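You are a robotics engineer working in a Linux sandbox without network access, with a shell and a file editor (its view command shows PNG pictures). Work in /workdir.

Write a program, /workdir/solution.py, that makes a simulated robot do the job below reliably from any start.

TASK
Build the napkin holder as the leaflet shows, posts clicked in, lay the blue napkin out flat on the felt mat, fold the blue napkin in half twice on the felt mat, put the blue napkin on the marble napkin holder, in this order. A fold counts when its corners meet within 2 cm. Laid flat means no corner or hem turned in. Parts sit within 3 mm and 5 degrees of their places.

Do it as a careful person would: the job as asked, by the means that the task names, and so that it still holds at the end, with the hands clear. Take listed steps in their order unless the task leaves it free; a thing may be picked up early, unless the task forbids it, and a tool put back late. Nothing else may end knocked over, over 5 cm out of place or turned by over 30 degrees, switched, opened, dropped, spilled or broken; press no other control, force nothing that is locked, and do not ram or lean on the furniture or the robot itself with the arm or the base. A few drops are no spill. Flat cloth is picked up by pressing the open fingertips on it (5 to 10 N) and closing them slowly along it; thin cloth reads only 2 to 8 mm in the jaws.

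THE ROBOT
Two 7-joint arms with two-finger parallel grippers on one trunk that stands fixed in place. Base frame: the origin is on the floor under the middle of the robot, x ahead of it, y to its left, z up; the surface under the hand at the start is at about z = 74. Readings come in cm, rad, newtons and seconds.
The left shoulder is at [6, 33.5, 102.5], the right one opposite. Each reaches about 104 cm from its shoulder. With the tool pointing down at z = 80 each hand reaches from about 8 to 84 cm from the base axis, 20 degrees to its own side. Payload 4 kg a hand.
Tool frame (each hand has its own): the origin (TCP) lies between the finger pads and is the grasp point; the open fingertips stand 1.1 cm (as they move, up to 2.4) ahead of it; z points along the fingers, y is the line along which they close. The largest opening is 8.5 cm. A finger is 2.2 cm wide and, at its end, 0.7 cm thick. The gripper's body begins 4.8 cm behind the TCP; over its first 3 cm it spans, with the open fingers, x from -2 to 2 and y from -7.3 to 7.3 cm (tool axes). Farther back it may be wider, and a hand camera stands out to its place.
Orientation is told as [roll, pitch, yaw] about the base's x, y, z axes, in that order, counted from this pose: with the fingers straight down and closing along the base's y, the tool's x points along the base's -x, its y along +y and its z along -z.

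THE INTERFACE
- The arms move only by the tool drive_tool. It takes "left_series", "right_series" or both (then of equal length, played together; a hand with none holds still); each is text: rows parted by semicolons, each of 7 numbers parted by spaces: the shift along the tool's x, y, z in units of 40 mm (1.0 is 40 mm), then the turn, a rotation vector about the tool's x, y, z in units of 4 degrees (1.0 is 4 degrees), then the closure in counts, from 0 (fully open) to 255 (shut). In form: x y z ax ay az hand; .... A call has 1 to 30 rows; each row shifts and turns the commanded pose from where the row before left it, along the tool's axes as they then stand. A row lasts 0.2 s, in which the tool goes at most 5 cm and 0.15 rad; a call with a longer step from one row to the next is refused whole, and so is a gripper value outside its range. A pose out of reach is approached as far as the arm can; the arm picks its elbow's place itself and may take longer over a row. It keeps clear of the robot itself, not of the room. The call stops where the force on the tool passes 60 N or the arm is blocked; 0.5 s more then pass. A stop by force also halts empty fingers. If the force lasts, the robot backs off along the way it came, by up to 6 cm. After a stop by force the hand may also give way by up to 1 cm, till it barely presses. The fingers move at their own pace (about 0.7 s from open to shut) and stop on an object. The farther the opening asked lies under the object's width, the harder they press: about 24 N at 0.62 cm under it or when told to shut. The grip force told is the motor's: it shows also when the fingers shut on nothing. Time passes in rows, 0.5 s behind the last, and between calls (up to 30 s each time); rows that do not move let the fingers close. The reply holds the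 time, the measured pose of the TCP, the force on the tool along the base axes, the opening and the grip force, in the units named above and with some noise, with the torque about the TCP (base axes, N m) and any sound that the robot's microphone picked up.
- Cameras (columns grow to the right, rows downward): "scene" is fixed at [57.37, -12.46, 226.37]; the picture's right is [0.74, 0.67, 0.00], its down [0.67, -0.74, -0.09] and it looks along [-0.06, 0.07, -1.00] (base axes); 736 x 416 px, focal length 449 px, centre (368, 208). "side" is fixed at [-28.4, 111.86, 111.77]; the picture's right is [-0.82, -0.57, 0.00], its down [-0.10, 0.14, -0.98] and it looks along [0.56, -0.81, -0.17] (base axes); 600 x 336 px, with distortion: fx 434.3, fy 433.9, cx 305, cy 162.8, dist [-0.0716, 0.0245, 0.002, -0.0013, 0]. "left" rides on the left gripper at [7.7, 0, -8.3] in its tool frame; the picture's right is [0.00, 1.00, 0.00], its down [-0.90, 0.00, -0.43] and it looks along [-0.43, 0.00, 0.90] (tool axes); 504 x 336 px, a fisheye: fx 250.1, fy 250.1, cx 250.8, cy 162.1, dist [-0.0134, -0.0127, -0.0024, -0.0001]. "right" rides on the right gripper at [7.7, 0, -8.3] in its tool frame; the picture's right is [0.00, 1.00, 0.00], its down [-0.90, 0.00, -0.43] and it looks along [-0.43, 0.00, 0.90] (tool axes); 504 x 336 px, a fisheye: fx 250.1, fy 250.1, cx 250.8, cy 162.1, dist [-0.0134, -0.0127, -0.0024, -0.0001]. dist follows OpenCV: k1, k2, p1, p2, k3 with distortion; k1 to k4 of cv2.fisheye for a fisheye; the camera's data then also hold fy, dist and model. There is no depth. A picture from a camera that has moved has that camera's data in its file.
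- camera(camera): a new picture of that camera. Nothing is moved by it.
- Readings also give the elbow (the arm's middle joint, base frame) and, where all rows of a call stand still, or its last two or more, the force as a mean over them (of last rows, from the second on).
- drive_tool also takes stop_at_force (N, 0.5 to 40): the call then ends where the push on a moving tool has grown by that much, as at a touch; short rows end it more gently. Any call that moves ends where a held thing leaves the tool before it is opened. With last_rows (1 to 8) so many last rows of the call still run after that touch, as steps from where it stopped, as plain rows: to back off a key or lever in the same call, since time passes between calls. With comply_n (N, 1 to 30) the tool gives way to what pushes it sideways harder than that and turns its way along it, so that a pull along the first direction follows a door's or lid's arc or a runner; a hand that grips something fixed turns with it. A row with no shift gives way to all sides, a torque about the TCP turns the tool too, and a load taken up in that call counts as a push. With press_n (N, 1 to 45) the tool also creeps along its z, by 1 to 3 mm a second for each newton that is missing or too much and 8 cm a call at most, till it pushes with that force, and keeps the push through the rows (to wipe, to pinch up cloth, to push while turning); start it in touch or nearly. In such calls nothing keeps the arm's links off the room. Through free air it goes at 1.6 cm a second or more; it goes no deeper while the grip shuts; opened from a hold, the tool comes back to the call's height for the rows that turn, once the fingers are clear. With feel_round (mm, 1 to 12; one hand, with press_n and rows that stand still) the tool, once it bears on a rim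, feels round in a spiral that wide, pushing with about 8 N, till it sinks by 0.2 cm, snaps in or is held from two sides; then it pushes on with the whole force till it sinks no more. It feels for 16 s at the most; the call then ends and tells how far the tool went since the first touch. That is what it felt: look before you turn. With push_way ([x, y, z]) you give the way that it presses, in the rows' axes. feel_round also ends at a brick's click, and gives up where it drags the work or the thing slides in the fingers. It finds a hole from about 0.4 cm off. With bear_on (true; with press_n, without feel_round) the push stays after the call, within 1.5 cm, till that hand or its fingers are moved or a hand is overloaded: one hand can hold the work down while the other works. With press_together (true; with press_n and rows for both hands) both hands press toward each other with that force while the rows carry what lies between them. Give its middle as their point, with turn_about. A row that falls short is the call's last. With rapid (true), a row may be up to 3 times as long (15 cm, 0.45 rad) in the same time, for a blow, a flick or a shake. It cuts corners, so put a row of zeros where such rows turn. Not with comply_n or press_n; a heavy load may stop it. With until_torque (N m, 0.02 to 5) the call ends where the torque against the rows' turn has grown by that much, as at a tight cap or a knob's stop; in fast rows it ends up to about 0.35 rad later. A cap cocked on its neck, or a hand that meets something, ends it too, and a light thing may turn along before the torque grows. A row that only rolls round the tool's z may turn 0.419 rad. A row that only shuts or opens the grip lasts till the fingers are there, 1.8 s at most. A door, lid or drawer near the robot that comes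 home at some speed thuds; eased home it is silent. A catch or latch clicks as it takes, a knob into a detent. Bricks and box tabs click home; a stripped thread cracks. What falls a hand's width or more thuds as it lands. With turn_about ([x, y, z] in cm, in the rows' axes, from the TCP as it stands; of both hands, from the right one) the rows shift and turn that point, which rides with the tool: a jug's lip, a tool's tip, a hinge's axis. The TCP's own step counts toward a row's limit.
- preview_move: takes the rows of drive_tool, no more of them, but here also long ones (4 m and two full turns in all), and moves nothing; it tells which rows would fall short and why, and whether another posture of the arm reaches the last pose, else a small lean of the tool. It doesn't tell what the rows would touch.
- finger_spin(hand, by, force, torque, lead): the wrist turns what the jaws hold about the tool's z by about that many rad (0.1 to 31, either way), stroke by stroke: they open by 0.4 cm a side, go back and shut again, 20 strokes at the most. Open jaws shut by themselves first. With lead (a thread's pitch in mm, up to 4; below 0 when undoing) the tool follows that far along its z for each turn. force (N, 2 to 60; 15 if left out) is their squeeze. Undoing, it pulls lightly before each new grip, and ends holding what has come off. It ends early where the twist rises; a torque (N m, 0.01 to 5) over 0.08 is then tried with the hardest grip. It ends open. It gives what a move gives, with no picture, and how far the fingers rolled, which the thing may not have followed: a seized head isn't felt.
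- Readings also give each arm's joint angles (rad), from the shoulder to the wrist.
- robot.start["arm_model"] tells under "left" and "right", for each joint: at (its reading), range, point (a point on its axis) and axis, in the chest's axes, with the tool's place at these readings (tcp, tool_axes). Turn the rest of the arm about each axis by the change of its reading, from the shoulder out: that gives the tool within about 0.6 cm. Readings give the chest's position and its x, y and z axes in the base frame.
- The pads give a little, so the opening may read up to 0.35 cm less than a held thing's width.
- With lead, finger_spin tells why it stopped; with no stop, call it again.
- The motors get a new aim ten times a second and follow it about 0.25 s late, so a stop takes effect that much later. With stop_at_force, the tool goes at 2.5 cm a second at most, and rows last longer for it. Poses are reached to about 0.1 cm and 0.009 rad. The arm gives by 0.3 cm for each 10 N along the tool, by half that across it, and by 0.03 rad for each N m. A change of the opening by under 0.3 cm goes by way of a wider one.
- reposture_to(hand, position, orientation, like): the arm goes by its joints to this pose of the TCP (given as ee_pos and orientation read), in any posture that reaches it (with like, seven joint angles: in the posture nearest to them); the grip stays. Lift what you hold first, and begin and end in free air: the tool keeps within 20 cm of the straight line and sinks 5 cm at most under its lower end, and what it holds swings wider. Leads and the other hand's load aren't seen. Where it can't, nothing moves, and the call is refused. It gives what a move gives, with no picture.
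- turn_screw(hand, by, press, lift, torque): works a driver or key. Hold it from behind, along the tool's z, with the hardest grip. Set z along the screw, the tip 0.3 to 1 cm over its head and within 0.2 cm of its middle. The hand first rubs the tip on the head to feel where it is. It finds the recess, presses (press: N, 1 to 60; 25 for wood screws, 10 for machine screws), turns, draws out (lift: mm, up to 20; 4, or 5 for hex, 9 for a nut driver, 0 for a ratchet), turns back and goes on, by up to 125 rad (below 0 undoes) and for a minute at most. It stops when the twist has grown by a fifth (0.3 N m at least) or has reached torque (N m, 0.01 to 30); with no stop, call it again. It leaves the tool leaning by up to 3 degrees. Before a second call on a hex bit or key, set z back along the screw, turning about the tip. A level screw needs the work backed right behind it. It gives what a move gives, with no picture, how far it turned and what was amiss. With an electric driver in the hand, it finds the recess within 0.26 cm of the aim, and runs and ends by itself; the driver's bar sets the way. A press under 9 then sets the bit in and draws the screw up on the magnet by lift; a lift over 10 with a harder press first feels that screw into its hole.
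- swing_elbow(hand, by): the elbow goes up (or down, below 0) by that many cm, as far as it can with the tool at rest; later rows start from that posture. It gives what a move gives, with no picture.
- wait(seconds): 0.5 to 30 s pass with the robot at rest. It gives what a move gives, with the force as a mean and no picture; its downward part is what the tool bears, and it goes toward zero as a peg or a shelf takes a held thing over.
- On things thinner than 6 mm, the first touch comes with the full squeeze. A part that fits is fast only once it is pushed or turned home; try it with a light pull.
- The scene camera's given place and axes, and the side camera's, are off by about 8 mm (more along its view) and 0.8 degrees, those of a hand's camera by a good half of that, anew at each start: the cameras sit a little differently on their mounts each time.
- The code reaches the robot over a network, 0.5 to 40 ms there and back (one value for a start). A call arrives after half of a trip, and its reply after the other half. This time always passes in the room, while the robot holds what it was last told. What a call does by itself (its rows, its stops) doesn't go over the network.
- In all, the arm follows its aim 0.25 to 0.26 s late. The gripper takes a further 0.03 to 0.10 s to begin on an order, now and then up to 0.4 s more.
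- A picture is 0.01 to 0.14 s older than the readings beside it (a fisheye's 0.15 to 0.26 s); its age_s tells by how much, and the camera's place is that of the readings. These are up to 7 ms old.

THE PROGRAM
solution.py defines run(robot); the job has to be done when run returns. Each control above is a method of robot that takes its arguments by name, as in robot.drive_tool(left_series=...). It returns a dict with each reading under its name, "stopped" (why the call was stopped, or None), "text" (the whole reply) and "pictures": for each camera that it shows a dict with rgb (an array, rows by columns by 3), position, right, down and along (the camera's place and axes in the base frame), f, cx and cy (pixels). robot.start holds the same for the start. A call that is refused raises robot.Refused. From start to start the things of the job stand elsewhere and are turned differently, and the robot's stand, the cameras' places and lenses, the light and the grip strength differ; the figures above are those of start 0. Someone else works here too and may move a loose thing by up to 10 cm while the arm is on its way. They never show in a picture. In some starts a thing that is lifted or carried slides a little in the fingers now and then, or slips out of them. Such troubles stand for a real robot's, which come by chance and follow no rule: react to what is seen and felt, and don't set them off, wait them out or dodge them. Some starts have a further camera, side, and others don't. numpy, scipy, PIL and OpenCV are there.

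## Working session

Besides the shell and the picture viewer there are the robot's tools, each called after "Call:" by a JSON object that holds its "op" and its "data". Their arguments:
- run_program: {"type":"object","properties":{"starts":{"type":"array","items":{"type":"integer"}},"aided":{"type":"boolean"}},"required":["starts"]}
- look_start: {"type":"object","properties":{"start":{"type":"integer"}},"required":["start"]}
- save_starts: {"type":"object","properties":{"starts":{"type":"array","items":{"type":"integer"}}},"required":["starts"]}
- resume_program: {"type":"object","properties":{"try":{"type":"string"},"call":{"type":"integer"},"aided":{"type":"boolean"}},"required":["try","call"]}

Start 0 reads:
clock: 0.0
left_ee_pos: [43.61, 14.56, 107.62]
left_orientation: [0.0, 0.0, 0.0]
left_ft_force: [-0.3, -0.1, -0.1]
left_torque: [0.02, -0.02, -0.01]
left_opening: 8.51
left_grasp_force: 0.1
left_joint angles: [-0.005, 0.323, -0.646, 1.44, 0.194, 1.442, 2.501]
left_elbow: [19.01, 33.56, 142.35]
right_ee_pos: [50.65, -19.78, 102.82]
right_orientation: [0.0, 0.0, 0.0]
right_ft_force: [-0.2, 0.1, 0.3]
right_torque: [0.01, 0.01, -0.02]
right_opening: 8.52
right_grasp_force: 0.1
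right_joint angles: [-0.26, 0.545, -0.918, 1.403, 0.431, 1.403, 2.484]
right_elbow: [26.45, -39.33, 138.61]
chest position: [-0.0, 0.01, 102.49]
chest axes: [[1.0, 0.0, 0.0], [0.0, 1.0, 0.0], [0.0, 0.0, 1.0]]
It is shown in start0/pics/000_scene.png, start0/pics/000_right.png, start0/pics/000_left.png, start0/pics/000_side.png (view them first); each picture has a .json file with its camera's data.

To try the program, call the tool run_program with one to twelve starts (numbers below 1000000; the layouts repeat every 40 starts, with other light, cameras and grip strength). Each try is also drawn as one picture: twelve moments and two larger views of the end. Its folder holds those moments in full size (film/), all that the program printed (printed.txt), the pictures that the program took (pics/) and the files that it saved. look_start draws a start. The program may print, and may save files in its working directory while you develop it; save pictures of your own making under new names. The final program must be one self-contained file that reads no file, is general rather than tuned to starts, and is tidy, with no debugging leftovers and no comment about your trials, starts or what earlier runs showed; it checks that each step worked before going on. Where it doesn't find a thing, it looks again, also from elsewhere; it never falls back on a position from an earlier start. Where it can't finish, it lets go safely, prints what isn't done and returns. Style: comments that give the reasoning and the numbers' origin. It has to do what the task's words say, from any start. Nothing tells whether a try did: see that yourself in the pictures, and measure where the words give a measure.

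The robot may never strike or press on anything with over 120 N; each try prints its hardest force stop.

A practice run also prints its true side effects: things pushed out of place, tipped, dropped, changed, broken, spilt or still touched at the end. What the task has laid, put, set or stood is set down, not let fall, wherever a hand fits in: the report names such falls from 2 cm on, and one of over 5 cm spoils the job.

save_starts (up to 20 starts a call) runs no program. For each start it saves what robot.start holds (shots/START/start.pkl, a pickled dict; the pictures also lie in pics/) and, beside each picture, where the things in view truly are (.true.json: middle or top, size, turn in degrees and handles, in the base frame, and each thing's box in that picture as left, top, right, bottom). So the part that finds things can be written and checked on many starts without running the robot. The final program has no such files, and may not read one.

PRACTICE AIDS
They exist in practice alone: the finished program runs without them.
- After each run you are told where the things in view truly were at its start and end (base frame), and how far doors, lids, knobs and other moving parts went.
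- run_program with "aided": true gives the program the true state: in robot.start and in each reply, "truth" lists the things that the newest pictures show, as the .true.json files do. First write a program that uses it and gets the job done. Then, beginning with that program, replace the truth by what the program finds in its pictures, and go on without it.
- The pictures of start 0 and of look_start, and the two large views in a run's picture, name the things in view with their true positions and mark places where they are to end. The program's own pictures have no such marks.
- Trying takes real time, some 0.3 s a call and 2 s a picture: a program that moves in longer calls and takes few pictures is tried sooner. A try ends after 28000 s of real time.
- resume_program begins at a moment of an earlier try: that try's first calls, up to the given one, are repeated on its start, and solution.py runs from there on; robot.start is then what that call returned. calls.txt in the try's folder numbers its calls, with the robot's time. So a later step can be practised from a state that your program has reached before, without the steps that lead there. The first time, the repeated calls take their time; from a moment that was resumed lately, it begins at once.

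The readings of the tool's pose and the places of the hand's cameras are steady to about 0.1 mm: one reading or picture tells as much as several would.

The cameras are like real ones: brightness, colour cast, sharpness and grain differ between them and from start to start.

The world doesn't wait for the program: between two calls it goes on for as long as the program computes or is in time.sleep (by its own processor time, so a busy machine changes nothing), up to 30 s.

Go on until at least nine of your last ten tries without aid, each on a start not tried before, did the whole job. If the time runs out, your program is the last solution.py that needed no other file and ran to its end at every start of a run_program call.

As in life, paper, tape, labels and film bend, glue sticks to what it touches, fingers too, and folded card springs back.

```bash
cd /workdir; ls -laR . | head -50; for f in start0/pics/*.json; do echo $f; cat $f; echo; done; nproc; free -g; python3 -c "import sys,numpy,scipy,cv2,PIL;print(sys.version,numpy.__version__,scipy.__version__,cv2.__version__,PIL.__version__)"
```

```text
.:
total 16
drwxr-xr-x  4 agent agent 4096 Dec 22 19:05 .
drwxr-xr-x 22 root  root  4096 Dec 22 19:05 ..
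drwxr-xr-x  2 agent agent 4096 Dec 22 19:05 pics
drwxr-xr-x  3 agent agent 4096 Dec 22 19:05 start0

./pics:
total 8
drwxr-xr-x 2 agent agent 4096 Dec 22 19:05 .
drwxr-xr-x 4 agent agent 4096 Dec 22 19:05 ..

./start0:
total 12
drwxr-xr-x 3 agent agent 4096 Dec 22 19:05 .
drwxr-xr-x 4 agent agent 4096 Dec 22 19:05 ..
drwxr-xr-x 2 agent agent 4096 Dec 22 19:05 pics

./start0/pics:
total 1236
drwxr-xr-x 2 agent agent   4096 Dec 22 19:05 .
drwxr-xr-x 3 agent agent   4096 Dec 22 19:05 ..
-rw-r--r-- 1 agent agent    272 Jan  1  1970 000_left.json
-rw-r--r-- 1 agent agent 255070 Jan  1  1970 000_left.png
-rw-r--r-- 1 agent agent    273 Jan  1  1970 000_right.json
-rw-r--r-- 1 agent agent 248858 Jan  1  1970 000_right.png
-rw-r--r-- 1 agent agent    194 Jan  1  1970 000_scene.json
-rw-r--r-- 1 agent agent 463648 Jan  1  1970 000_scene.png
-rw-r--r-- 1 agent agent    272 Jan  1  1970 000_side.json
-rw-r--r-- 1 agent agent 264312 Jan  1  1970 000_side.png
start0/pics/000_left.json
{"position": [35.89, 14.59, 115.87], "right": [-0.0012, 1.0, 0.0006], "down": [0.9033, 0.0008, 0.4289], "along": [0.4289, 0.0011, -0.9033], "f": 250.1, "cx": 250.8, "cy": 162.1, "fy": 250.1, "dist": [-0.0134, -0.0127, -0.0024, -0.0001], "model": "fisheye", "age_s": 0.191}
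start0/pics/000_right.json
{"position": [42.94, -19.89, 110.99], "right": [-0.0008, 1.0, 0.0015], "down": [0.9032, 0.0001, 0.4291], "along": [0.4291, 0.0016, -0.9032], "f": 250.1, "cx": 250.8, "cy": 162.1, "fy": 250.1, "dist": [-0.0134, -0.0127, -0.0024, -0.0001], "model": "fisheye", "age_s": 0.199}
start0/pics/000_scene.json
{"position": [57.37, -12.46, 226.37], "right": [0.741, 0.6715, 0.0], "down": [0.6689, -0.7381, -0.088], "along": [-0.0591, 0.0652, -0.9961], "f": 449.4, "cx": 368.0, "cy": 208.0, "age_s": 0.101}
start0/pics/000_side.json
{"position": [-28.4, 111.86, 111.77], "right": [-0.8203, -0.572, 0.0], "down": [-0.1, 0.1433, -0.9846], "along": [0.5632, -0.8076, -0.1747], "f": 434.3, "cx": 305.0, "cy": 162.8, "fy": 433.9, "dist": [-0.0716, 0.0245, 0.002, -0.0013, 0], "model": "radial", "age_s": 0.079}
2
               total        used        free      shared  buff/cache   available
Mem:               3           0           3           0           0           3
Swap:              0           0           0
3.13.15 (main, Aug  5 2026, 12:25:43) [GCC 15.3.0] 2.3.5 1.16.1 4.12.0 12.3.0
```

View /workdir/start0/pics/000_scene.png

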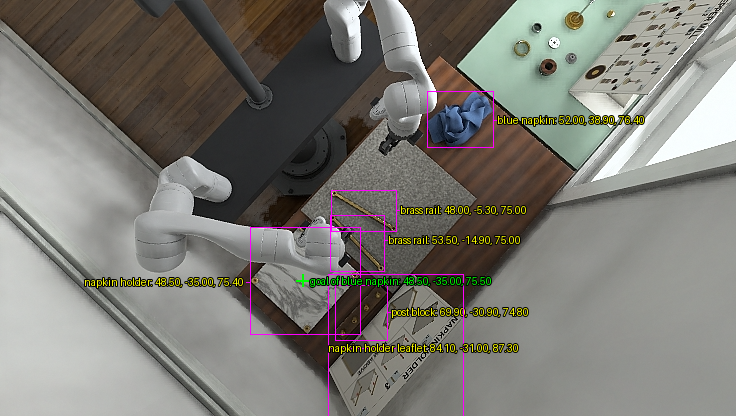

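View /workdir/start0/pics/000_right.png

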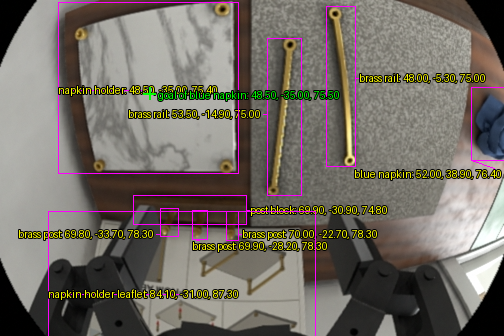

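View /workdir/start0/pics/000_left.png

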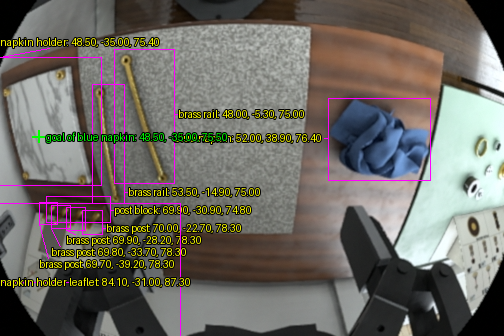

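View /workdir/start0/pics/000_side.png

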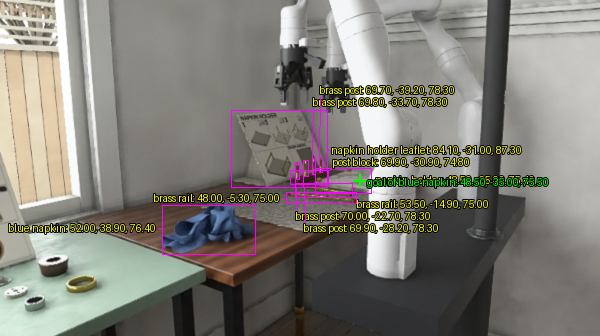

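Call:
{"op": "save_starts", "data": {"starts": [0,1,2,3,4,5,6,7,8,9,10,11,12,13,14,15,16,17,18,19]}}

```text
shots/0: start.pkl, pics/000_scene.true.json, pics/000_right.true.json, pics/000_left.true.json, pics/000_side.true.json
shots/1: start.pkl, pics/000_scene.true.json, pics/000_right.true.json, pics/000_left.true.json, pics/000_side.true.json
shots/2: start.pkl, pics/000_scene.true.json, pics/000_right.true.json, pics/000_left.true.json, pics/000_side.true.json
shots/3: start.pkl, pics/000_scene.true.json, pics/000_right.true.json, pics/000_left.true.json, pics/000_side.true.json
shots/4: start.pkl, pics/000_scene.true.json, pics/000_right.true.json, pics/000_left.true.json, pics/000_side.true.json
shots/5: start.pkl, pics/000_scene.true.json, pics/000_right.true.json, pics/000_left.true.json, pics/000_side.true.json
shots/6: start.pkl, pics/000_scene.true.json, pics/000_right.true.json, pics/000_left.true.json, pics/000_side.true.json
shots/7: start.pkl, pics/000_scene.true.json, pics/000_right.true.json, pics/000_left.true.json, pics/000_side.true.json
shots/8: start.pkl, pics/000_scene.true.json, pics/000_right.true.json, pics/000_left.true.json, pics/000_side.true.json
shots/9: start.pkl, pics/000_scene.true.json, pics/000_right.true.json, pics/000_left.true.json, pics/000_side.true.json
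shots/10: start.pkl, pics/000_scene.true.json, pics/000_right.true.json, pics/000_left.true.json, pics/000_side.true.json
shots/11: start.pkl, pics/000_scene.true.json, pics/000_right.true.json, pics/000_left.true.json, pics/000_side.true.json
shots/12: start.pkl, pics/000_scene.true.json, pics/000_right.true.json, pics/000_left.true.json, pics/000_side.true.json
shots/13: start.pkl, pics/000_scene.true.json, pics/000_right.true.json, pics/000_left.true.json, pics/000_side.true.json
shots/14: start.pkl, pics/000_scene.true.json, pics/000_right.true.json, pics/000_left.true.json, pics/000_side.true.json
shots/15: start.pkl, pics/000_scene.true.json, pics/000_right.true.json, pics/000_left.true.json, pics/000_side.true.json
shots/16: start.pkl, pics/000_scene.true.json, pics/000_right.true.json, pics/000_left.true.json, pics/000_side.true.json
shots/17: start.pkl, pics/000_scene.true.json, pics/000_right.true.json, pics/000_left.true.json, pics/000_side.true.json
shots/18: start.pkl, pics/000_scene.true.json, pics/000_right.true.json, pics/000_left.true.json, pics/000_side.true.json
shots/19: start.pkl, pics/000_scene.true.json, pics/000_right.true.json, pics/000_left.true.json, pics/000_side.true.json
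```

```bash
cd /workdir; ls shots/0 shots/0/pics; cat shots/0/pics/000_scene.true.json; echo; cat shots/0/pics/000_right.true.json; echo; python3 -c "
import pickle
s=pickle.load(open('shots/0/start.pkl','rb'))
for k,v in s.items():
    if k=='pictures':
        for c,p in v.items(): print(c,{a:(b if a!='rgb' else b.shape) for a,b in p.items()})
    else: print(k,repr(v))
"
```

```text
shots/0:
pics
start.pkl

shots/0/pics:
000_left.json
000_left.png
000_left.true.json
000_right.json
000_right.png
000_right.true.json
000_scene.json
000_scene.png
000_scene.true.json
000_side.json
000_side.png
000_side.true.json
{"time_s": 0.0, "things": [{"name": "brass rail", "centre": [53.5, -14.9, 75.0], "size": [25.2, 1.7, 1.0], "yaw": -4.0, "tilt": 0, "foot_top_z": [74.5, 75.5], "box": [330, 215, 384, 271]}, {"name": "brass rail", "centre": [48.0, -5.3, 75.0], "size": [25.2, 1.7, 1.0], "yaw": 11.0, "tilt": 0, "foot_top_z": [74.5, 75.5], "box": [331, 190, 396, 231]}, {"name": "brass post", "centre": [70.0, -22.7, 78.3], "size": [1.4, 1.4, 7.5], "yaw": 89.0, "tilt": 0, "foot_top_z": [74.6, 82.1]}, {"name": "brass post", "centre": [69.9, -28.2, 78.3], "size": [1.4, 1.4, 7.5], "yaw": 89.0, "tilt": 0, "foot_top_z": [74.6, 82.1]}, {"name": "brass post", "centre": [69.8, -33.7, 78.3], "size": [1.4, 1.4, 7.5], "yaw": 89.0, "tilt": 0, "foot_top_z": [74.6, 82.1]}, {"name": "brass post", "centre": [69.7, -39.2, 78.3], "size": [1.4, 1.4, 7.5], "yaw": 89.0, "tilt": 0, "foot_top_z": [74.6, 82.1]}, {"name": "blue napkin", "centre": [52.0, 38.9, 76.4], "corners": [[44.0, 31.5, 75.3], [54.8, 30.7, 75.5], [57.7, 50.3, 74.4], [48.5, 51.8, 74.1]], "top_z": 80.8, "own_corners": [[44.2, 41.0, 74.7], [50.4, 28.2, 74.6], [50.4, 40.1, 80.2], [48.5, 51.8, 74.1]], "lies_open": 0.2, "box": [427, 91, 493, 147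]}, {"name": "felt mat", "top": [52.8, 2.0, 74.5], "size": [42.6, 41.6], "yaw": -90.0}, {"name": "marble napkin holder", "top": [48.5, -35.0, 75.5], "size": [22.4, 22.4], "yaw": -90.0}, {"name": "napkin holder", "centre": [48.5, -35.0, 75.4], "size": [26.0, 26.0, 2.8], "yaw": -90.0, "tilt": 0, "foot_top_z": [74.0, 76.8], "box": [250, 227, 360, 334]}, {"name": "post block", "centre": [69.9, -30.9, 74.8], "size": [4.0, 21.0, 1.7], "yaw": -1.0, "tilt": 0, "foot_top_z": [74.0, 75.7], "box": [335, 285, 387, 340]}, {"name": "napkin holder leaflet", "centre": [84.1, -31.0, 87.3], "size": [42.0, 19.3, 26.5], "yaw": -90.0, "tilt": 0, "foot_top_z": [74.0, 100.5], "box": [328, 274, 463, 416]}]}
{"time_s": 0.0, "things": [{"name": "brass rail", "centre": [53.5, -14.9, 75.0], "size": [25.2, 1.7, 1.0], "yaw": -4.0, "tilt": 0, "foot_top_z": [74.5, 75.5], "box": [267, 38, 301, 195]}, {"name": "brass rail", "centre": [48.0, -5.3, 75.0], "size": [25.2, 1.7, 1.0], "yaw": 11.0, "tilt": 0, "foot_top_z": [74.5, 75.5], "box": [326, 6, 355, 166]}, {"name": "brass post", "centre": [70.0, -22.7, 78.3], "size": [1.4, 1.4, 7.5], "yaw": 89.0, "tilt": 0, "foot_top_z": [74.6, 82.1], "box": [226, 211, 238, 240]}, {"name": "brass post", "centre": [69.9, -28.2, 78.3], "size": [1.4, 1.4, 7.5], "yaw": 89.0, "tilt": 0, "foot_top_z": [74.6, 82.1], "box": [192, 210, 207, 239]}, {"name": "brass post", "centre": [69.8, -33.7, 78.3], "size": [1.4, 1.4, 7.5], "yaw": 89.0, "tilt": 0, "foot_top_z": [74.6, 82.1], "box": [160, 208, 178, 236]}, {"name": "brass post", "centre": [69.7, -39.2, 78.3], "size": [1.4, 1.4, 7.5], "yaw": 89.0, "tilt": 0, "foot_top_z": [74.6, 82.1]}, {"name": "blue napkin", "centre": [52.0, 38.9, 76.4], "corners": [[44.0, 31.5, 75.3], [54.8, 30.7, 75.5], [57.7, 50.3, 74.4], [48.5, 51.8, 74.1]],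 "top_z": 80.8, "own_corners": [[44.2, 41.0, 74.7], [50.4, 28.2, 74.6], [50.4, 40.1, 80.2], [48.5, 51.8, 74.1]], "lies_open": 0.2, "box": [471, 87, 517, 160]}, {"name": "felt mat", "top": [52.8, 2.0, 74.5], "size": [42.6, 41.6], "yaw": -90.0}, {"name": "marble napkin holder", "top": [48.5, -35.0, 75.5], "size": [22.4, 22.4], "yaw": -90.0}, {"name": "napkin holder", "centre": [48.5, -35.0, 75.4], "size": [26.0, 26.0, 2.8], "yaw": -90.0, "tilt": 0, "foot_top_z": [74.0, 76.8], "box": [58, 2, 238, 173]}, {"name": "post block", "centre": [69.9, -30.9, 74.8], "size": [4.0, 21.0, 1.7], "yaw": -1.0, "tilt": 0, "foot_top_z": [74.0, 75.7], "box": [133, 195, 246, 224]}, {"name": "napkin holder leaflet", "centre": [84.1, -31.0, 87.3], "size": [42.0, 19.3, 26.5], "yaw": -90.0, "tilt": 0, "foot_top_z": [74.0, 100.5], "box": [48, 211, 315, 381]}]}
stopped None
text 'clock: 0.0\nleft_ee_pos: [43.61, 14.56, 107.62]\nleft_orientation: [0.0, 0.0, 0.0]\nleft_ft_force: [-0.3, -0.1, -0.1]\nleft_torque: [0.02, -0.02, -0.01]\nleft_opening: 8.51\nleft_grasp_force: 0.1\nleft_joint angles: [-0.005, 0.323, -0.646, 1.44, 0.194, 1.442, 2.501]\nleft_elbow: [19.01, 33.56, 142.35]\nright_ee_pos: [50.65, -19.78, 102.82]\nright_orientation: [0.0, 0.0, 0.0]\nright_ft_force: [-0.2, 0.1, 0.3]\nright_torque: [0.01, 0.01, -0.02]\nright_opening: 8.52\nright_grasp_force: 0.1\nright_joint angles: [-0.26, 0.545, -0.918, 1.403, 0.431, 1.403, 2.484]\nright_elbow: [26.45, -39.33, 138.61]\nchest position: [-0.0, 0.01, 102.49]\nchest axes: [[1.0, 0.0, 0.0], [0.0, 1.0, 0.0], [0.0, 0.0, 1.0]]'
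clock 0.0
left_ee_pos [43.61, 14.56, 107.62]
left_orientation [0.0, 0.0, 0.0]
left_ft_force [-0.3, -0.1, -0.1]
left_torque [0.02, -0.02, -0.01]
left_opening 8.51
left_grasp_force 0.1
left_joint angles [-0.005, 0.323, -0.646, 1.44, 0.194, 1.442, 2.501]
left_elbow [19.01, 33.56, 142.35]
right_ee_pos [50.65, -19.78, 102.82]
right_orientation [0.0, 0.0, 0.0]
right_ft_force [-0.2, 0.1, 0.3]
right_torque [0.01, 0.01, -0.02]
right_opening 8.52
right_grasp_force 0.1
right_joint angles [-0.26, 0.545, -0.918, 1.403, 0.431, 1.403, 2.484]
right_elbow [26.45, -39.33, 138.61]
chest position [-0.0, 0.01, 102.49]
chest axes [[1.0, 0.0, 0.0], [0.0, 1.0, 0.0], [0.0, 0.0, 1.0]]
scene {'position': array([ 57.37, -12.46, 226.37]), 'right': array([0.741 , 0.6715, 0.    ]), 'down': array([ 0.6689, -0.7381, -0.088 ]), 'along': array([-0.0591,  0.0652, -0.9961]), 'f': 449.4, 'cx': 368.0, 'cy': 208.0, 'age_s': 0.101, 'rgb': (416, 736, 3)}
right {'position': array([ 42.94, -19.89, 110.99]), 'right': array([-8.0e-04,  1.0e+00,  1.5e-03]), 'down': array([9.032e-01, 1.000e-04, 4.291e-01]), 'along': array([ 0.4291,  0.0016, -0.9032]), 'f': 250.1, 'cx': 250.8, 'cy': 162.1, 'fy': 250.1, 'dist': array([-0.0134, -0.0127, -0.0024, -0.0001]), 'model': 'fisheye', 'age_s': 0.199, 'rgb': (336, 504, 3)}
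left {'position': array([ 35.89,  14.59, 115.87]), 'right': array([-1.2e-03,  1.0e+00,  6.0e-04]), 'down': array([9.033e-01, 8.000e-04, 4.289e-01]), 'along': array([ 0.4289,  0.0011, -0.9033]), 'f': 250.1, 'cx': 250.8, 'cy': 162.1, 'fy': 250.1, 'dist': array([-0.0134, -0.0127, -0.0024, -0.0001]), 'model': 'fisheye', 'age_s': 0.191, 'rgb': (336, 504, 3)}
side {'position': array([-28.4 , 111.86, 111.77]), 'right': array([-0.8203, -0.572 ,  0.    ]), 'down': array([-0.1   ,  0.1433, -0.9846]), 'along': array([ 0.5632, -0.8076, -0.1747]), 'f': 434.3, 'cx': 305.0, 'cy': 162.8, 'fy': 433.9, 'dist': array([-0.0716,  0.0245,  0.002 , -0.0013,  0.    ]), 'model': 'radial', 'age_s': 0.079, 'rgb': (336, 600, 3)}
arm_model {'left': {'at': [-0.00489, 0.32341, -0.64577, 1.44059, 0.19391, 1.44182, 2.50088], 'range': [[-3.05433, 3.05433], [-2.19911, 2.19911], [-3.05433, 3.05433], [0.03491, 2.53073], [-3.05433, 3.05433], [-2.04204, 2.04204], [-3.05433, 3.05433]], 'point': [[6.0, 33.0, -12.84], [6.0, 33.54, 0.0], [12.68, 34.21, 19.95], [19.0, 33.73, 40.02], [35.21, 20.86, 37.46], [43.62, 14.57, 36.1], [43.61, 14.56, 19.35]], 'axis': [[0.0, 0.0, -1.0], [-0.005, 1.0, 0.0], [0.3178, 0.0016, 0.9482], [0.5666, 0.8015, -0.1912], [0.7951, -0.5928, -0.1286], [0.5977, 0.8017, -0.0001], [0.0, -0.0001, -1.0]], 'slides': [False, False, False, False, False, False, False], 'tcp': [43.61, 14.55, 5.15], 'tool_axes': [[-1.0, 0.0, 0.0], [0.0, 1.0, -0.0001], [0.0, -0.0001, -1.0]]}, 'right': {'at': [-0.26005, 0.54419, -0.91839, 1.40272, 0.43057, 1.40255, 2.48308], 'range': [[-3.05433, 3.05433], [-2.19911, 2.19911], [-3.05433, 3.05433], [0.03491, 2.53073], [-3.05433, 3.05433], [-2.04204, 2.04204], [-3.05433, 3.05433]], 'point': [[6.0, -33.0, -12.84], [5.86, -33.52, 0.0], [16.22, -36.94, 18.0], [26.43, -39.25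, 36.26], [42.37, -26.2, 33.04], [50.62, -19.79, 31.28], [50.62, -19.77, 14.53]], 'axis': [[0.0, 0.0, 1.0], [0.2572, 0.9664, 0.0], [-0.5004, 0.1332, -0.8555], [-0.5008, 0.7615, 0.4115], [-0.78, -0.6032, 0.1668], [-0.6117, 0.7911, -0.0001], [-0.0006, -0.0004, 1.0]], 'slides': [False, False, False, False, False, False, False], 'tcp': [50.63, -19.77, 0.33], 'tool_axes': [[-1.0, 0.0003, -0.0006], [0.0003, 1.0, 0.0004], [0.0006, 0.0004, -1.0]]}}
```

Call:
{"op": "save_starts", "data": {"starts": [20,21,22,23,24,25]}}

```text
shots/20: start.pkl, pics/000_scene.true.json, pics/000_right.true.json, pics/000_left.true.json, pics/000_side.true.json
shots/21: start.pkl, pics/000_scene.true.json, pics/000_right.true.json, pics/000_left.true.json, pics/000_side.true.json
shots/22: start.pkl, pics/000_scene.true.json, pics/000_right.true.json, pics/000_left.true.json, pics/000_side.true.json
shots/23: start.pkl, pics/000_scene.true.json, pics/000_right.true.json, pics/000_left.true.json, pics/000_side.true.json
shots/24: start.pkl, pics/000_scene.true.json, pics/000_right.true.json, pics/000_left.true.json, pics/000_side.true.json
shots/25: start.pkl, pics/000_scene.true.json, pics/000_right.true.json, pics/000_left.true.json, pics/000_side.true.json
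```

```bash
cd /workdir; mkdir -p tmp; python3 -c "
import json,pickle,numpy as np
from PIL import Image
ims=[]
for i in range(26):
    s=pickle.load(open(f'shots/{i}/start.pkl','rb'))
    t={}
    for cam in ['scene','left','right']:
        for th in json.load(open(f'shots/{i}/pics/000_{cam}.true.json'))['things']:
            t.setdefault(th['name'],{})[tuple(th.get('centre',th.get('top')))]=th
    print('==',i,list(s['pictures']),s['left_ee_pos'],s['right_ee_pos'],s['chest position'],s['pictures']['scene']['position'],s['pictures']['scene']['rgb'].shape,s['pictures']['left']['f'])
    for n,d in t.items():
        print('   ',n,[(c,x.get('yaw'),x.get('size'), x.get('lies_open','')) if n!='brass post' else c for c,x in d.items()])
    ims.append(s['pictures']['scene']['rgb'])
for k in range(0,24,6):
    Image.fromarray(np.vstack([np.hstack(ims[k+2*j:k+2*j+2]) for j in range(3)])).save(f'tmp/scenes{k}.png')
"
```

```text
== 0 ['scene', 'right', 'left', 'side'] [43.61, 14.56, 107.62] [50.65, -19.78, 102.82] [-0.0, 0.01, 102.49] [ 57.37 -12.46 226.37] (416, 736, 3) 250.1
    brass rail [((53.5, -14.9, 75.0), -4.0, [25.2, 1.7, 1.0], ''), ((48.0, -5.3, 75.0), 11.0, [25.2, 1.7, 1.0], '')]
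    brass post [(70.0, -22.7, 78.3), (69.9, -28.2, 78.3), (69.8, -33.7, 78.3), (69.7, -39.2, 78.3)]
    blue napkin [((52.0, 38.9, 76.4), None, None, 0.2)]
    felt mat [((52.8, 2.0, 74.5), -90.0, [42.6, 41.6], '')]
    marble napkin holder [((48.5, -35.0, 75.5), -90.0, [22.4, 22.4], '')]
    napkin holder [((48.5, -35.0, 75.4), -90.0, [26.0, 26.0, 2.8], '')]
    post block [((69.9, -30.9, 74.8), -1.0, [4.0, 21.0, 1.7], '')]
    napkin holder leaflet [((84.1, -31.0, 87.3), -90.0, [42.0, 19.3, 26.5], '')]
== 1 ['scene', 'right', 'left', 'side'] [43.12, 15.95, 108.03] [52.33, -27.71, 98.26] [0.01, -0.0, 102.49] [ 39.13 -27.76 184.58] (416, 736, 3) 250.1
    brass rail [((63.0, -22.7, 75.0), -171.0, [25.2, 1.7, 1.0], ''), ((56.7, -2.1, 75.0), -150.0, [25.2, 1.7, 1.0], '')]
    brass post [(78.1, -34.2, 78.3), (78.0, -39.7, 78.3), (77.9, -45.2, 78.3), (77.9, -50.7, 78.3)]
    blue napkin [((71.1, 32.0, 75.9), None, None, 0.19)]
    felt mat [((62.8, -3.0, 74.5), -90.0, [42.6, 41.6], '')]
    marble napkin holder [((58.5, -40.0, 75.5), -90.0, [22.4, 22.4], '')]
    napkin holder [((58.5, -40.0, 75.4), -90.0, [26.0, 26.0, 2.8], '')]
    post block [((78.0, -42.4, 74.8), -1.0, [4.0, 21.0, 1.7], '')]
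    napkin holder leaflet [((92.9, -33.1, 87.3), -93.0, [42.0, 19.3, 26.5], '')]
== 2 ['scene', 'right', 'left', 'side'] [44.48, 11.63, 107.12] [47.47, -26.43, 99.93] [-0.01, 0.0, 102.49] [ 36.65  -4.76 189.19] (416, 736, 3) 250.1
    brass rail [((61.9, -22.0, 75.0), -1.0, [25.2, 1.7, 1.0], ''), ((65.7, -9.9, 75.0), 15.0, [25.2, 1.7, 1.0], '')]
    brass post [(76.2, -34.3, 78.3), (77.0, -39.7, 78.3), (77.8, -45.2, 78.3), (78.6, -50.6, 78.3)]
    blue napkin [((65.0, 31.7, 76.0), None, None, 0.18)]
    felt mat [((62.8, -3.0, 74.5), -90.0, [42.6, 41.6], '')]
    marble napkin holder [((58.5, -40.0, 75.5), -90.0, [22.4, 22.4], '')]
    napkin holder [((58.5, -40.0, 75.4), -90.0, [26.0, 26.0, 2.8], '')]
    post block [((77.4, -42.4, 74.8), 8.0, [4.0, 21.0, 1.7], '')]
== 3 ['scene', 'right', 'left', 'side'] [48.56, 24.39, 106.34] [51.8, -16.5, 104.31] [-0.0, 0.0, 102.48] [ 46.57 -22.58 225.33] (416, 736, 3) 250.1
    brass rail [((42.4, 4.8, 75.0), 21.0, [25.2, 1.7, 1.0], ''), ((46.8, -6.3, 75.0), 9.0, [25.2, 1.7, 1.0], '')]
    brass post [(65.0, -24.4, 78.3), (65.2, -29.9, 78.3), (65.4, -35.4, 78.3), (65.7, -40.9, 78.3)]
    blue napkin [((44.2, 38.3, 76.4), None, None, 0.17)]
    felt mat [((47.8, 2.0, 74.5), -90.0, [42.6, 41.6], '')]
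    marble napkin holder [((43.5, -35.0, 75.5), -90.0, [22.4, 22.4], '')]
    napkin holder [((43.5, -35.0, 75.4), -90.0, [26.0, 26.0, 2.8], '')]
    post block [((65.3, -32.6, 74.8), 3.0, [4.0, 21.0, 1.7], '')]
    napkin holder leaflet [((79.1, -31.0, 87.3), -90.0, [42.0, 19.3, 26.5], '')]
== 4 ['scene', 'right', 'left', 'side'] [45.1, 8.98, 104.48] [54.11, -39.7, 98.69] [-0.01, 0.0, 102.46] [  2.37  -0.98 148.94] (416, 736, 3) 250.1
    brass rail [((57.3, -23.8, 75.0), 2.0, [25.2, 1.7, 1.0], ''), ((57.3, -14.6, 75.0), 161.0, [25.2, 1.7, 1.0], '')]
    brass post [(74.6, -33.6, 78.3), (73.6, -39.0, 78.3), (72.6, -44.4, 78.3), (71.5, -49.8, 78.3)]
    blue napkin [((63.5, 27.9, 76.2), None, None, 0.19)]
    felt mat [((57.8, -8.0, 74.5), -90.0, [42.6, 41.6], '')]
    marble napkin holder [((53.5, -45.0, 75.5), -90.0, [22.4, 22.4], '')]
    napkin holder [((53.5, -45.0, 75.4), -90.0, [26.0, 26.0, 2.8], '')]
    post block [((73.1, -41.7, 74.8), -11.0, [4.0, 21.0, 1.7], '')]
    napkin holder leaflet [((89.1, -41.0, 87.3), -90.0, [42.0, 19.3, 26.5], '')]
== 5 ['scene', 'right', 'left', 'side'] [51.56, 17.21, 103.1] [48.69, -24.15, 103.57] [-0.01, -0.01, 102.49] [ 66.2    5.71 191.12] (416, 736, 3) 250.1
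    brass rail [((61.6, -20.2, 75.0), -177.0, [25.2, 1.7, 1.0], ''), ((52.9, -9.0, 75.0), -162.0, [25.2, 1.7, 1.0], '')]
    brass post [(73.8, -30.2, 78.3), (74.3, -35.6, 78.3), (74.8, -41.1, 78.3), (75.3, -46.6, 78.3)]
    blue napkin [((63.8, 32.1, 75.9), None, None, 0.19)]
    felt mat [((57.8, -3.0, 74.5), -90.0, [42.6, 41.6], '')]
    marble napkin holder [((53.5, -40.0, 75.5), -90.0, [22.4, 22.4], '')]
    napkin holder [((53.5, -40.0, 75.4), -90.0, [26.0, 26.0, 2.8], '')]
    post block [((74.6, -38.4, 74.8), 5.0, [4.0, 21.0, 1.7], '')]
== 6 ['scene', 'right', 'left', 'side'] [44.96, 9.7, 105.53] [50.64, -41.03, 103.26] [-0.01, 0.01, 102.48] [ 51.21  -9.32 192.21] (416, 736, 3) 250.1
    brass rail [((43.4, -24.2, 75.0), -1.0, [25.2, 1.7, 1.0], ''), ((42.9, -9.9, 75.0), -50.0, [25.2, 1.7, 1.0], '')]
    brass post [(65.9, -36.2, 78.3), (65.8, -41.7, 78.3), (65.7, -47.2, 78.3), (65.6, -52.7, 78.3)]
    blue napkin [((51.4, 28.9, 76.0), None, None, 0.2)]
    felt mat [((47.8, -8.0, 74.5), -90.0, [42.6, 41.6], '')]
    marble napkin holder [((43.5, -45.0, 75.5), -90.0, [22.4, 22.4], '')]
    napkin holder [((43.5, -45.0, 75.4), -90.0, [26.0, 26.0, 2.8], '')]
    post block [((65.7, -44.4, 74.8), -1.0, [4.0, 21.0, 1.7], '')]
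    napkin holder leaflet [((79.1, -41.0, 87.3), -90.0, [42.0, 19.3, 26.5], '')]
== 7 ['scene', 'right', 'left', 'side'] [45.82, 3.6, 99.35] [24.22, -62.92, 99.95] [0.0, 0.01, 102.46] [  8.5   11.78 218.96] (416, 736, 3) 250.1
    brass rail [((52.3, -26.9, 75.0), -178.0, [25.2, 1.7, 1.0], ''), ((62.4, -19.3, 75.0), 175.0, [25.2, 1.7, 1.0], '')]
    brass post [(71.0, -38.6, 78.3), (71.2, -44.1, 78.3), (71.5, -49.6, 78.3), (71.7, -55.1, 78.3)]
    blue napkin [((54.4, 21.0, 76.2), None, None, 0.17)]
    felt mat [((57.8, -13.0, 74.5), -90.0, [42.6, 41.6], '')]
    marble napkin holder [((53.5, -50.0, 75.5), -90.0, [22.4, 22.4], '')]
    napkin holder [((53.5, -50.0, 75.4), -90.0, [26.0, 26.0, 2.8], '')]
== 8 ['scene', 'right', 'left', 'side'] [52.06, 15.57, 101.78] [48.46, -24.61, 100.58] [0.0, -0.01, 102.5] [ 73.86  -5.34 188.12] (416, 736, 3) 250.1
    brass rail [((52.6, -2.5, 75.0), 12.0, [25.2, 1.7, 1.0], ''), ((56.8, -17.2, 75.0), -20.0, [25.2, 1.7, 1.0], '')]
    brass post [(67.8, -34.0, 78.3), (67.4, -39.5, 78.3), (67.1, -45.0, 78.3), (66.8, -50.5, 78.3)]
    blue napkin [((61.5, 29.7, 76.1), None, None, 0.22)]
    felt mat [((52.8, -3.0, 74.5), -90.0, [42.6, 41.6], '')]
    marble napkin holder [((48.5, -40.0, 75.5), -90.0, [22.4, 22.4], '')]
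    napkin holder [((48.5, -40.0, 75.4), -90.0, [26.0, 26.0, 2.8], '')]
    post block [((67.3, -42.2, 74.8), -4.0, [4.0, 21.0, 1.7], '')]
    napkin holder leaflet [((83.3, -35.9, 87.3), -92.0, [42.0, 19.3, 26.5], '')]
== 9 ['scene', 'right', 'left', 'side'] [45.34, 7.57, 106.51] [22.96, -63.18, 103.87] [-0.0, 0.01, 102.5] [ 13.7  -27.03 186.17] (416, 736, 3) 250.1
    brass rail [((48.5, -28.2, 75.0), -3.0, [25.2, 1.7, 1.0], ''), ((46.5, -16.7, 75.0), 146.0, [25.2, 1.7, 1.0], '')]
    brass post [(67.6, -37.7, 78.3), (67.9, -43.2, 78.3), (68.2, -48.7, 78.3), (68.5, -54.2, 78.3)]
    blue napkin [((53.1, 22.3, 76.4), None, None, 0.18)]
    felt mat [((52.8, -13.0, 74.5), -90.0, [42.6, 41.6], '')]
    marble napkin holder [((48.5, -50.0, 75.5), -90.0, [22.4, 22.4], '')]
    napkin holder [((48.5, -50.0, 75.4), -90.0, [26.0, 26.0, 2.8], '')]
== 10 ['scene', 'right', 'left', 'side'] [45.19, 8.42, 103.85] [51.97, -24.76, 102.48] [0.01, -0.01, 102.49] [ 66.68 -31.69 185.87] (416, 736, 3) 250.1
    brass rail [((54.5, -15.4, 75.0), -167.0, [25.2, 1.7, 1.0], ''), ((47.3, -2.5, 75.0), 169.0, [25.2, 1.7, 1.0], '')]
    brass post [(66.3, -35.1, 78.3), (66.5, -40.6, 78.3), (66.8, -46.1, 78.3), (67.1, -51.5, 78.3)]
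    blue napkin [((55.6, 31.6, 76.6), None, None, 0.18)]
    felt mat [((52.8, -3.0, 74.5), -90.0, [42.6, 41.6], '')]
    marble napkin holder [((48.5, -40.0, 75.5), -90.0, [22.4, 22.4], '')]
    napkin holder [((48.5, -40.0, 75.4), -90.0, [26.0, 26.0, 2.8], '')]
    post block [((66.7, -43.3, 74.8), 3.0, [4.0, 21.0, 1.7], '')]
    napkin holder leaflet [((84.5, -34.9, 87.3), -88.0, [42.0, 19.3, 26.5], '')]
== 11 ['scene', 'right', 'left', 'side'] [43.63, 14.49, 108.45] [47.25, -26.85, 103.97] [-0.0, 0.01, 102.48] [ 76.85  -5.66 223.86] (416, 736, 3) 250.1
    brass rail [((52.9, -19.6, 75.0), 170.0, [25.2, 1.7, 1.0], ''), ((43.1, -8.2, 75.0), -3.0, [25.2, 1.7, 1.0], '')]
    brass post [(63.6, -31.8, 78.3), (63.9, -37.3, 78.3), (64.3, -42.8, 78.3), (64.6, -48.3, 78.3)]
    blue napkin [((45.9, 32.5, 76.0), None, None, 0.2)]
    felt mat [((47.8, -3.0, 74.5), -90.0, [42.6, 41.6], '')]
    marble napkin holder [((43.5, -40.0, 75.5), -90.0, [22.4, 22.4], '')]
    napkin holder [((43.5, -40.0, 75.4), -90.0, [26.0, 26.0, 2.8], '')]
    post block [((64.1, -40.0, 74.8), 4.0, [4.0, 21.0, 1.7], '')]
    napkin holder leaflet [((80.3, -36.1, 87.3), -90.0, [42.0, 19.3, 26.5], '')]
== 12 ['scene', 'right', 'left', 'side'] [52.65, 13.34, 103.08] [43.76, -32.24, 106.31] [-0.02, 0.0, 102.49] [ 37.44 -27.65 187.95] (416, 736, 3) 250.1
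    brass rail [((67.1, -19.4, 75.0), -1.0, [25.2, 1.7, 1.0], ''), ((63.9, -8.0, 75.0), -8.0, [25.2, 1.7, 1.0], '')]
    brass post [(76.7, -32.1, 78.3), (77.2, -37.6, 78.3), (77.7, -43.1, 78.3), (78.1, -48.5, 78.3)]
    blue napkin [((67.6, 29.9, 75.9), None, None, 0.2)]
    felt mat [((62.8, -8.0, 74.5), -90.0, [42.6, 41.6], '')]
    marble napkin holder [((58.5, -45.0, 75.5), -90.0, [22.4, 22.4], '')]
    napkin holder [((58.5, -45.0, 75.4), -90.0, [26.0, 26.0, 2.8], '')]
== 13 ['scene', 'right', 'left', 'side'] [45.62, 5.77, 99.2] [44.94, -30.58, 108.84] [-0.01, -0.01, 102.48] [  2.29  -1.28 148.89] (416, 736, 3) 250.1
    brass rail [((63.2, -19.0, 75.0), -12.0, [25.2, 1.7, 1.0], ''), ((60.0, -27.9, 75.0), -168.0, [25.2, 1.7, 1.0], '')]
    brass post [(72.1, -37.5, 78.3), (72.4, -43.0, 78.3), (72.8, -48.5, 78.3), (73.1, -54.0, 78.3)]
    blue napkin [((60.3, 20.6, 76.1), None, None, 0.19)]
    felt mat [((57.8, -13.0, 74.5), -90.0, [42.6, 41.6], '')]
    marble napkin holder [((53.5, -50.0, 75.5), -90.0, [22.4, 22.4], '')]
    napkin holder [((53.5, -50.0, 75.4), -90.0, [26.0, 26.0, 2.8], '')]
== 14 ['scene', 'right', 'left', 'side'] [53.9, 6.59, 106.9] [47.33, -26.74, 107.0] [-0.0, 0.01, 102.47] [ 14.34 -34.09 218.14] (416, 736, 3) 250.1
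    brass rail [((54.2, -16.3, 75.0), -180.0, [25.2, 1.7, 1.0], ''), ((53.5, -25.3, 75.0), -177.0, [25.2, 1.7, 1.0], '')]
    brass post [(70.0, -32.2, 78.3), (69.4, -37.7, 78.3), (68.9, -43.2, 78.3), (68.4, -48.6, 78.3)]
    blue napkin [((49.6, 28.5, 76.1), None, None, 0.2)]
    felt mat [((52.8, -8.0, 74.5), -90.0, [42.6, 41.6], '')]
    marble napkin holder [((48.5, -45.0, 75.5), -90.0, [22.4, 22.4], '')]
    napkin holder [((48.5, -45.0, 75.4), -90.0, [26.0, 26.0, 2.8], '')]
    post block [((69.2, -40.4, 74.8), -5.0, [4.0, 21.0, 1.7], '')]
== 15 ['scene', 'right', 'left', 'side'] [43.24, 15.63, 108.86] [49.21, -23.1, 100.28] [0.01, 0.01, 102.47] [ 62.67  34.08 183.52] (416, 736, 3) 250.1
    brass rail [((50.8, -19.1, 75.0), 3.0, [25.2, 1.7, 1.0], ''), ((54.7, -10.0, 75.0), 13.0, [25.2, 1.7, 1.0], '')]
    brass post [(70.5, -27.2, 78.3), (69.7, -32.7, 78.3), (68.8, -38.1, 78.3), (68.0, -43.5, 78.3)]
    blue napkin [((57.6, 32.2, 76.0), None, None, 0.2)]
    felt mat [((52.8, -3.0, 74.5), -90.0, [42.6, 41.6], '')]
    marble napkin holder [((48.5, -40.0, 75.5), -90.0, [22.4, 22.4], '')]
    napkin holder [((48.5, -40.0, 75.4), -90.0, [26.0, 26.0, 2.8], '')]
    post block [((69.3, -35.4, 74.8), -9.0, [4.0, 21.0, 1.7], '')]
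    napkin holder leaflet [((84.4, -34.7, 87.3), -90.0, [42.0, 19.3, 26.5], '')]
== 16 ['scene', 'right', 'left', 'side'] [44.1, 13.05, 104.42] [47.46, -33.89, 105.79] [-0.01, 0.0, 102.47] [ 84.06 -14.45 223.31] (416, 736, 3) 250.1
    brass rail [((51.7, -16.1, 75.0), 14.0, [25.2, 1.7, 1.0], ''), ((54.2, -6.1, 75.0), -177.0, [25.2, 1.7, 1.0], '')]
    brass post [(74.0, -34.0, 78.3), (73.2, -39.5, 78.3), (72.3, -44.9, 78.3), (71.5, -50.3, 78.3)]
    blue napkin [((63.2, 32.7, 76.5), None, None, 0.19)]
    felt mat [((57.8, -3.0, 74.5), -90.0, [42.6, 41.6], '')]
    marble napkin holder [((53.5, -40.0, 75.5), -90.0, [22.4, 22.4], '')]
    napkin holder [((53.5, -40.0, 75.4), -90.0, [26.0, 26.0, 2.8], '')]
    post block [((72.8, -42.2, 74.8), -9.0, [4.0, 21.0, 1.7], '')]
== 17 ['scene', 'right', 'left', 'side'] [45.67, 5.27, 99.96] [46.19, -42.39, 108.23] [0.0, -0.01, 102.48] [ 17.25  -5.51 221.27] (416, 736, 3) 250.1
    brass rail [((59.5, -26.3, 75.0), 4.0, [25.2, 1.7, 1.0], ''), ((59.3, -10.6, 75.0), 57.0, [25.2, 1.7, 1.0], '')]
    brass post [(75.8, -41.8, 78.3), (76.8, -47.3, 78.3), (77.7, -52.7, 78.3), (78.6, -58.1, 78.3)]
    blue napkin [((69.3, 23.6, 76.4), None, None, 0.17)]
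    felt mat [((62.8, -13.0, 74.5), -90.0, [42.6, 41.6], '')]
    marble napkin holder [((58.5, -50.0, 75.5), -90.0, [22.4, 22.4], '')]
    napkin holder [((58.5, -50.0, 75.4), -90.0, [26.0, 26.0, 2.8], '')]
== 18 ['scene', 'right', 'left', 'side'] [45.63, 5.71, 99.99] [51.26, -29.02, 99.44] [-0.01, -0.0, 102.49] [ 55.73  28.86 181.78] (416, 736, 3) 250.1
    brass rail [((62.5, -22.7, 75.0), 4.0, [25.2, 1.7, 1.0], ''), ((57.6, -3.1, 75.0), -56.0, [25.2, 1.7, 1.0], '')]
    brass post [(74.6, -36.0, 78.3), (73.4, -41.3, 78.3), (72.3, -46.7, 78.3), (71.2, -52.1, 78.3)]
    blue napkin [((56.4, 28.6, 75.9), None, None, 0.19)]
    felt mat [((57.8, -8.0, 74.5), -90.0, [42.6, 41.6], '')]
    marble napkin holder [((53.5, -45.0, 75.5), -90.0, [22.4, 22.4], '')]
    napkin holder [((53.5, -45.0, 75.4), -90.0, [26.0, 26.0, 2.8], '')]
    post block [((72.9, -44.0, 74.8), -12.0, [4.0, 21.0, 1.7], '')]
    napkin holder leaflet [((88.5, -36.7, 87.3), -91.0, [42.0, 19.3, 26.5], '')]
== 19 ['scene', 'right', 'left', 'side'] [52.62, 13.59, 99.24] [48.52, -34.59, 100.05] [-0.01, -0.01, 102.5] [ 75.9   -8.93 189.24] (416, 736, 3) 250.1
    brass rail [((44.0, -11.6, 75.0), 77.0, [25.2, 1.7, 1.0], ''), ((62.8, -15.8, 75.0), -149.0, [25.2, 1.7, 1.0], '')]
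    brass post [(75.3, -33.2, 78.3), (74.7, -38.7, 78.3), (74.1, -44.1, 78.3), (73.6, -49.6, 78.3)]
    blue napkin [((58.8, 27.7, 76.3), None, None, 0.22)]
    felt mat [((57.8, -8.0, 74.5), -90.0, [42.6, 41.6], '')]
    marble napkin holder [((53.5, -45.0, 75.5), -90.0, [22.4, 22.4], '')]
    napkin holder [((53.5, -45.0, 75.4), -90.0, [26.0, 26.0, 2.8], '')]
    post block [((74.4, -41.4, 74.8), -6.0, [4.0, 21.0, 1.7], '')]
    napkin holder leaflet [((89.7, -39.0, 87.3), -91.0, [42.0, 19.3, 26.5], '')]
== 20 ['scene', 'right', 'left', 'side'] [45.66, 5.48, 100.82] [24.62, -62.65, 103.47] [0.01, -0.01, 102.48] [ 43.64 -27.04 193.63] (416, 736, 3) 250.1
    brass rail [((56.4, -26.6, 75.0), -8.0, [25.2, 1.7, 1.0], ''), ((60.3, -16.5, 75.0), -169.0, [25.2, 1.7, 1.0], '')]
    brass post [(76.4, -41.3, 78.3), (77.3, -46.7, 78.3), (78.1, -52.1, 78.3), (79.0, -57.5, 78.3)]
    blue napkin [((60.9, 20.7, 76.1), None, None, 0.17)]
    felt mat [((62.8, -13.0, 74.5), -90.0, [42.6, 41.6], '')]
    marble napkin holder [((58.5, -50.0, 75.5), -90.0, [22.4, 22.4], '')]
== 21 ['scene', 'right', 'left', 'side'] [37.53, 2.58, 101.32] [54.91, -47.46, 99.2] [-0.0, -0.01, 102.48] [ 19.58   8.7  183.79] (416, 736, 3) 250.1
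    brass rail [((52.8, -30.9, 75.0), 5.0, [25.2, 1.7, 1.0], ''), ((56.4, -22.2, 75.0), 170.0, [25.2, 1.7, 1.0], '')]
    brass post [(68.1, -39.4, 78.3), (67.9, -44.9, 78.3), (67.7, -50.4, 78.3), (67.6, -55.9, 78.3)]
    blue napkin [((59.1, 21.4, 76.0), None, None, 0.2)]
    felt mat [((52.8, -13.0, 74.5), -90.0, [42.6, 41.6], '')]
    marble napkin holder [((48.5, -50.0, 75.5), -90.0, [22.4, 22.4], '')]
    napkin holder [((48.5, -50.0, 75.4), -90.0, [26.0, 26.0, 2.8], '')]
    post block [((67.8, -47.6, 74.8), -2.0, [4.0, 21.0, 1.7], '')]
    napkin holder leaflet [((83.5, -44.1, 87.3), -90.0, [42.0, 19.3, 26.5], '')]
== 22 ['scene', 'right', 'left', 'side'] [51.18, 18.24, 101.33] [42.38, -17.83, 107.13] [-0.01, -0.01, 102.48] [ 60.3    3.84 190.58] (416, 736, 3) 250.1
    brass rail [((51.5, -5.2, 75.0), -1.0, [25.2, 1.7, 1.0], ''), ((47.2, -16.6, 75.0), 16.0, [25.2, 1.7, 1.0], '')]
    brass post [(67.2, -27.9, 78.3), (67.5, -33.4, 78.3), (67.8, -38.9, 78.3), (68.1, -44.4, 78.3)]
    blue napkin [((53.9, 32.1, 76.0), None, None, 0.21)]
    felt mat [((52.8, -3.0, 74.5), -90.0, [42.6, 41.6], '')]
    marble napkin holder [((48.5, -40.0, 75.5), -90.0, [22.4, 22.4], '')]
    napkin holder [((48.5, -40.0, 75.4), -90.0, [26.0, 26.0, 2.8], '')]
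    post block [((67.7, -36.1, 74.8), 3.0, [4.0, 21.0, 1.7], '')]
== 23 ['scene', 'right', 'left', 'side'] [54.18, 4.42, 106.72] [49.31, -35.73, 103.6] [-0.0, -0.01, 102.46] [ 76.52  -7.31 186.45] (416, 736, 3) 250.1
    brass rail [((53.4, -29.2, 75.0), 2.0, [25.2, 1.7, 1.0], ''), ((50.4, -11.4, 75.0), 161.0, [25.2, 1.7, 1.0], '')]
    brass post [(67.4, -45.4, 78.3), (67.2, -50.9, 78.3), (67.0, -56.4, 78.3), (66.8, -61.9, 78.3)]
    blue napkin [((47.6, 23.3, 76.2), None, None, 0.17)]
    felt mat [((52.8, -13.0, 74.5), -90.0, [42.6, 41.6], '')]
    marble napkin holder [((48.5, -50.0, 75.5), -90.0, [22.4, 22.4], '')]
    napkin holder [((48.5, -50.0, 75.4), -90.0, [26.0, 26.0, 2.8], '')]
    post block [((67.1, -53.7, 74.8), -2.0, [4.0, 21.0, 1.7], '')]
    napkin holder leaflet [((84.3, -44.9, 87.3), -91.0, [42.0, 19.3, 26.5], '')]
== 24 ['scene', 'right', 'left', 'side'] [52.47, 14.08, 101.18] [48.56, -34.23, 108.09] [-0.01, 0.02, 102.49] [ 66.71   4.73 190.59] (416, 736, 3) 250.1
    brass rail [((42.5, -19.9, 75.0), -168.0, [25.2, 1.7, 1.0], ''), ((52.8, -4.7, 75.0), -178.0, [25.2, 1.7, 1.0], '')]
    brass post [(69.5, -38.8, 78.3), (69.0, -44.3, 78.3), (68.5, -49.8, 78.3), (68.0, -55.3, 78.3)]
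    blue napkin [((56.8, 27.4, 76.2), None, None, 0.2)]
    felt mat [((52.8, -8.0, 74.5), -90.0, [42.6, 41.6], '')]
    marble napkin holder [((48.5, -45.0, 75.5), -90.0, [22.4, 22.4], '')]
    napkin holder [((48.5, -45.0, 75.4), -90.0, [26.0, 26.0, 2.8], '')]
    post block [((68.7, -47.1, 74.8), -5.0, [4.0, 21.0, 1.7], '')]
    napkin holder leaflet [((84.3, -40.5, 87.3), -90.0, [42.0, 19.3, 26.5], '')]
== 25 ['scene', 'right', 'left', 'side'] [45.76, 4.49, 100.39] [46.02, -42.41, 102.64] [-0.01, 0.01, 102.48] [ 33.14   9.54 185.77] (416, 736, 3) 250.1
    brass rail [((64.2, -15.5, 75.0), -177.0, [25.2, 1.7, 1.0], ''), ((57.9, -27.0, 75.0), -18.0, [25.2, 1.7, 1.0], '')]
    brass post [(75.8, -44.0, 78.3), (76.3, -49.5, 78.3), (76.9, -55.0, 78.3), (77.5, -60.4, 78.3)]
    blue napkin [((59.2, 22.7, 75.8), None, None, 0.21)]
    felt mat [((62.8, -13.0, 74.5), -90.0, [42.6, 41.6], '')]
    marble napkin holder [((58.5, -50.0, 75.5), -90.0, [22.4, 22.4], '')]
    napkin holder [((58.5, -50.0, 75.4), -90.0, [26.0, 26.0, 2.8], '')]
    post block [((76.6, -52.2, 74.8), 6.0, [4.0, 21.0, 1.7], '')]
```

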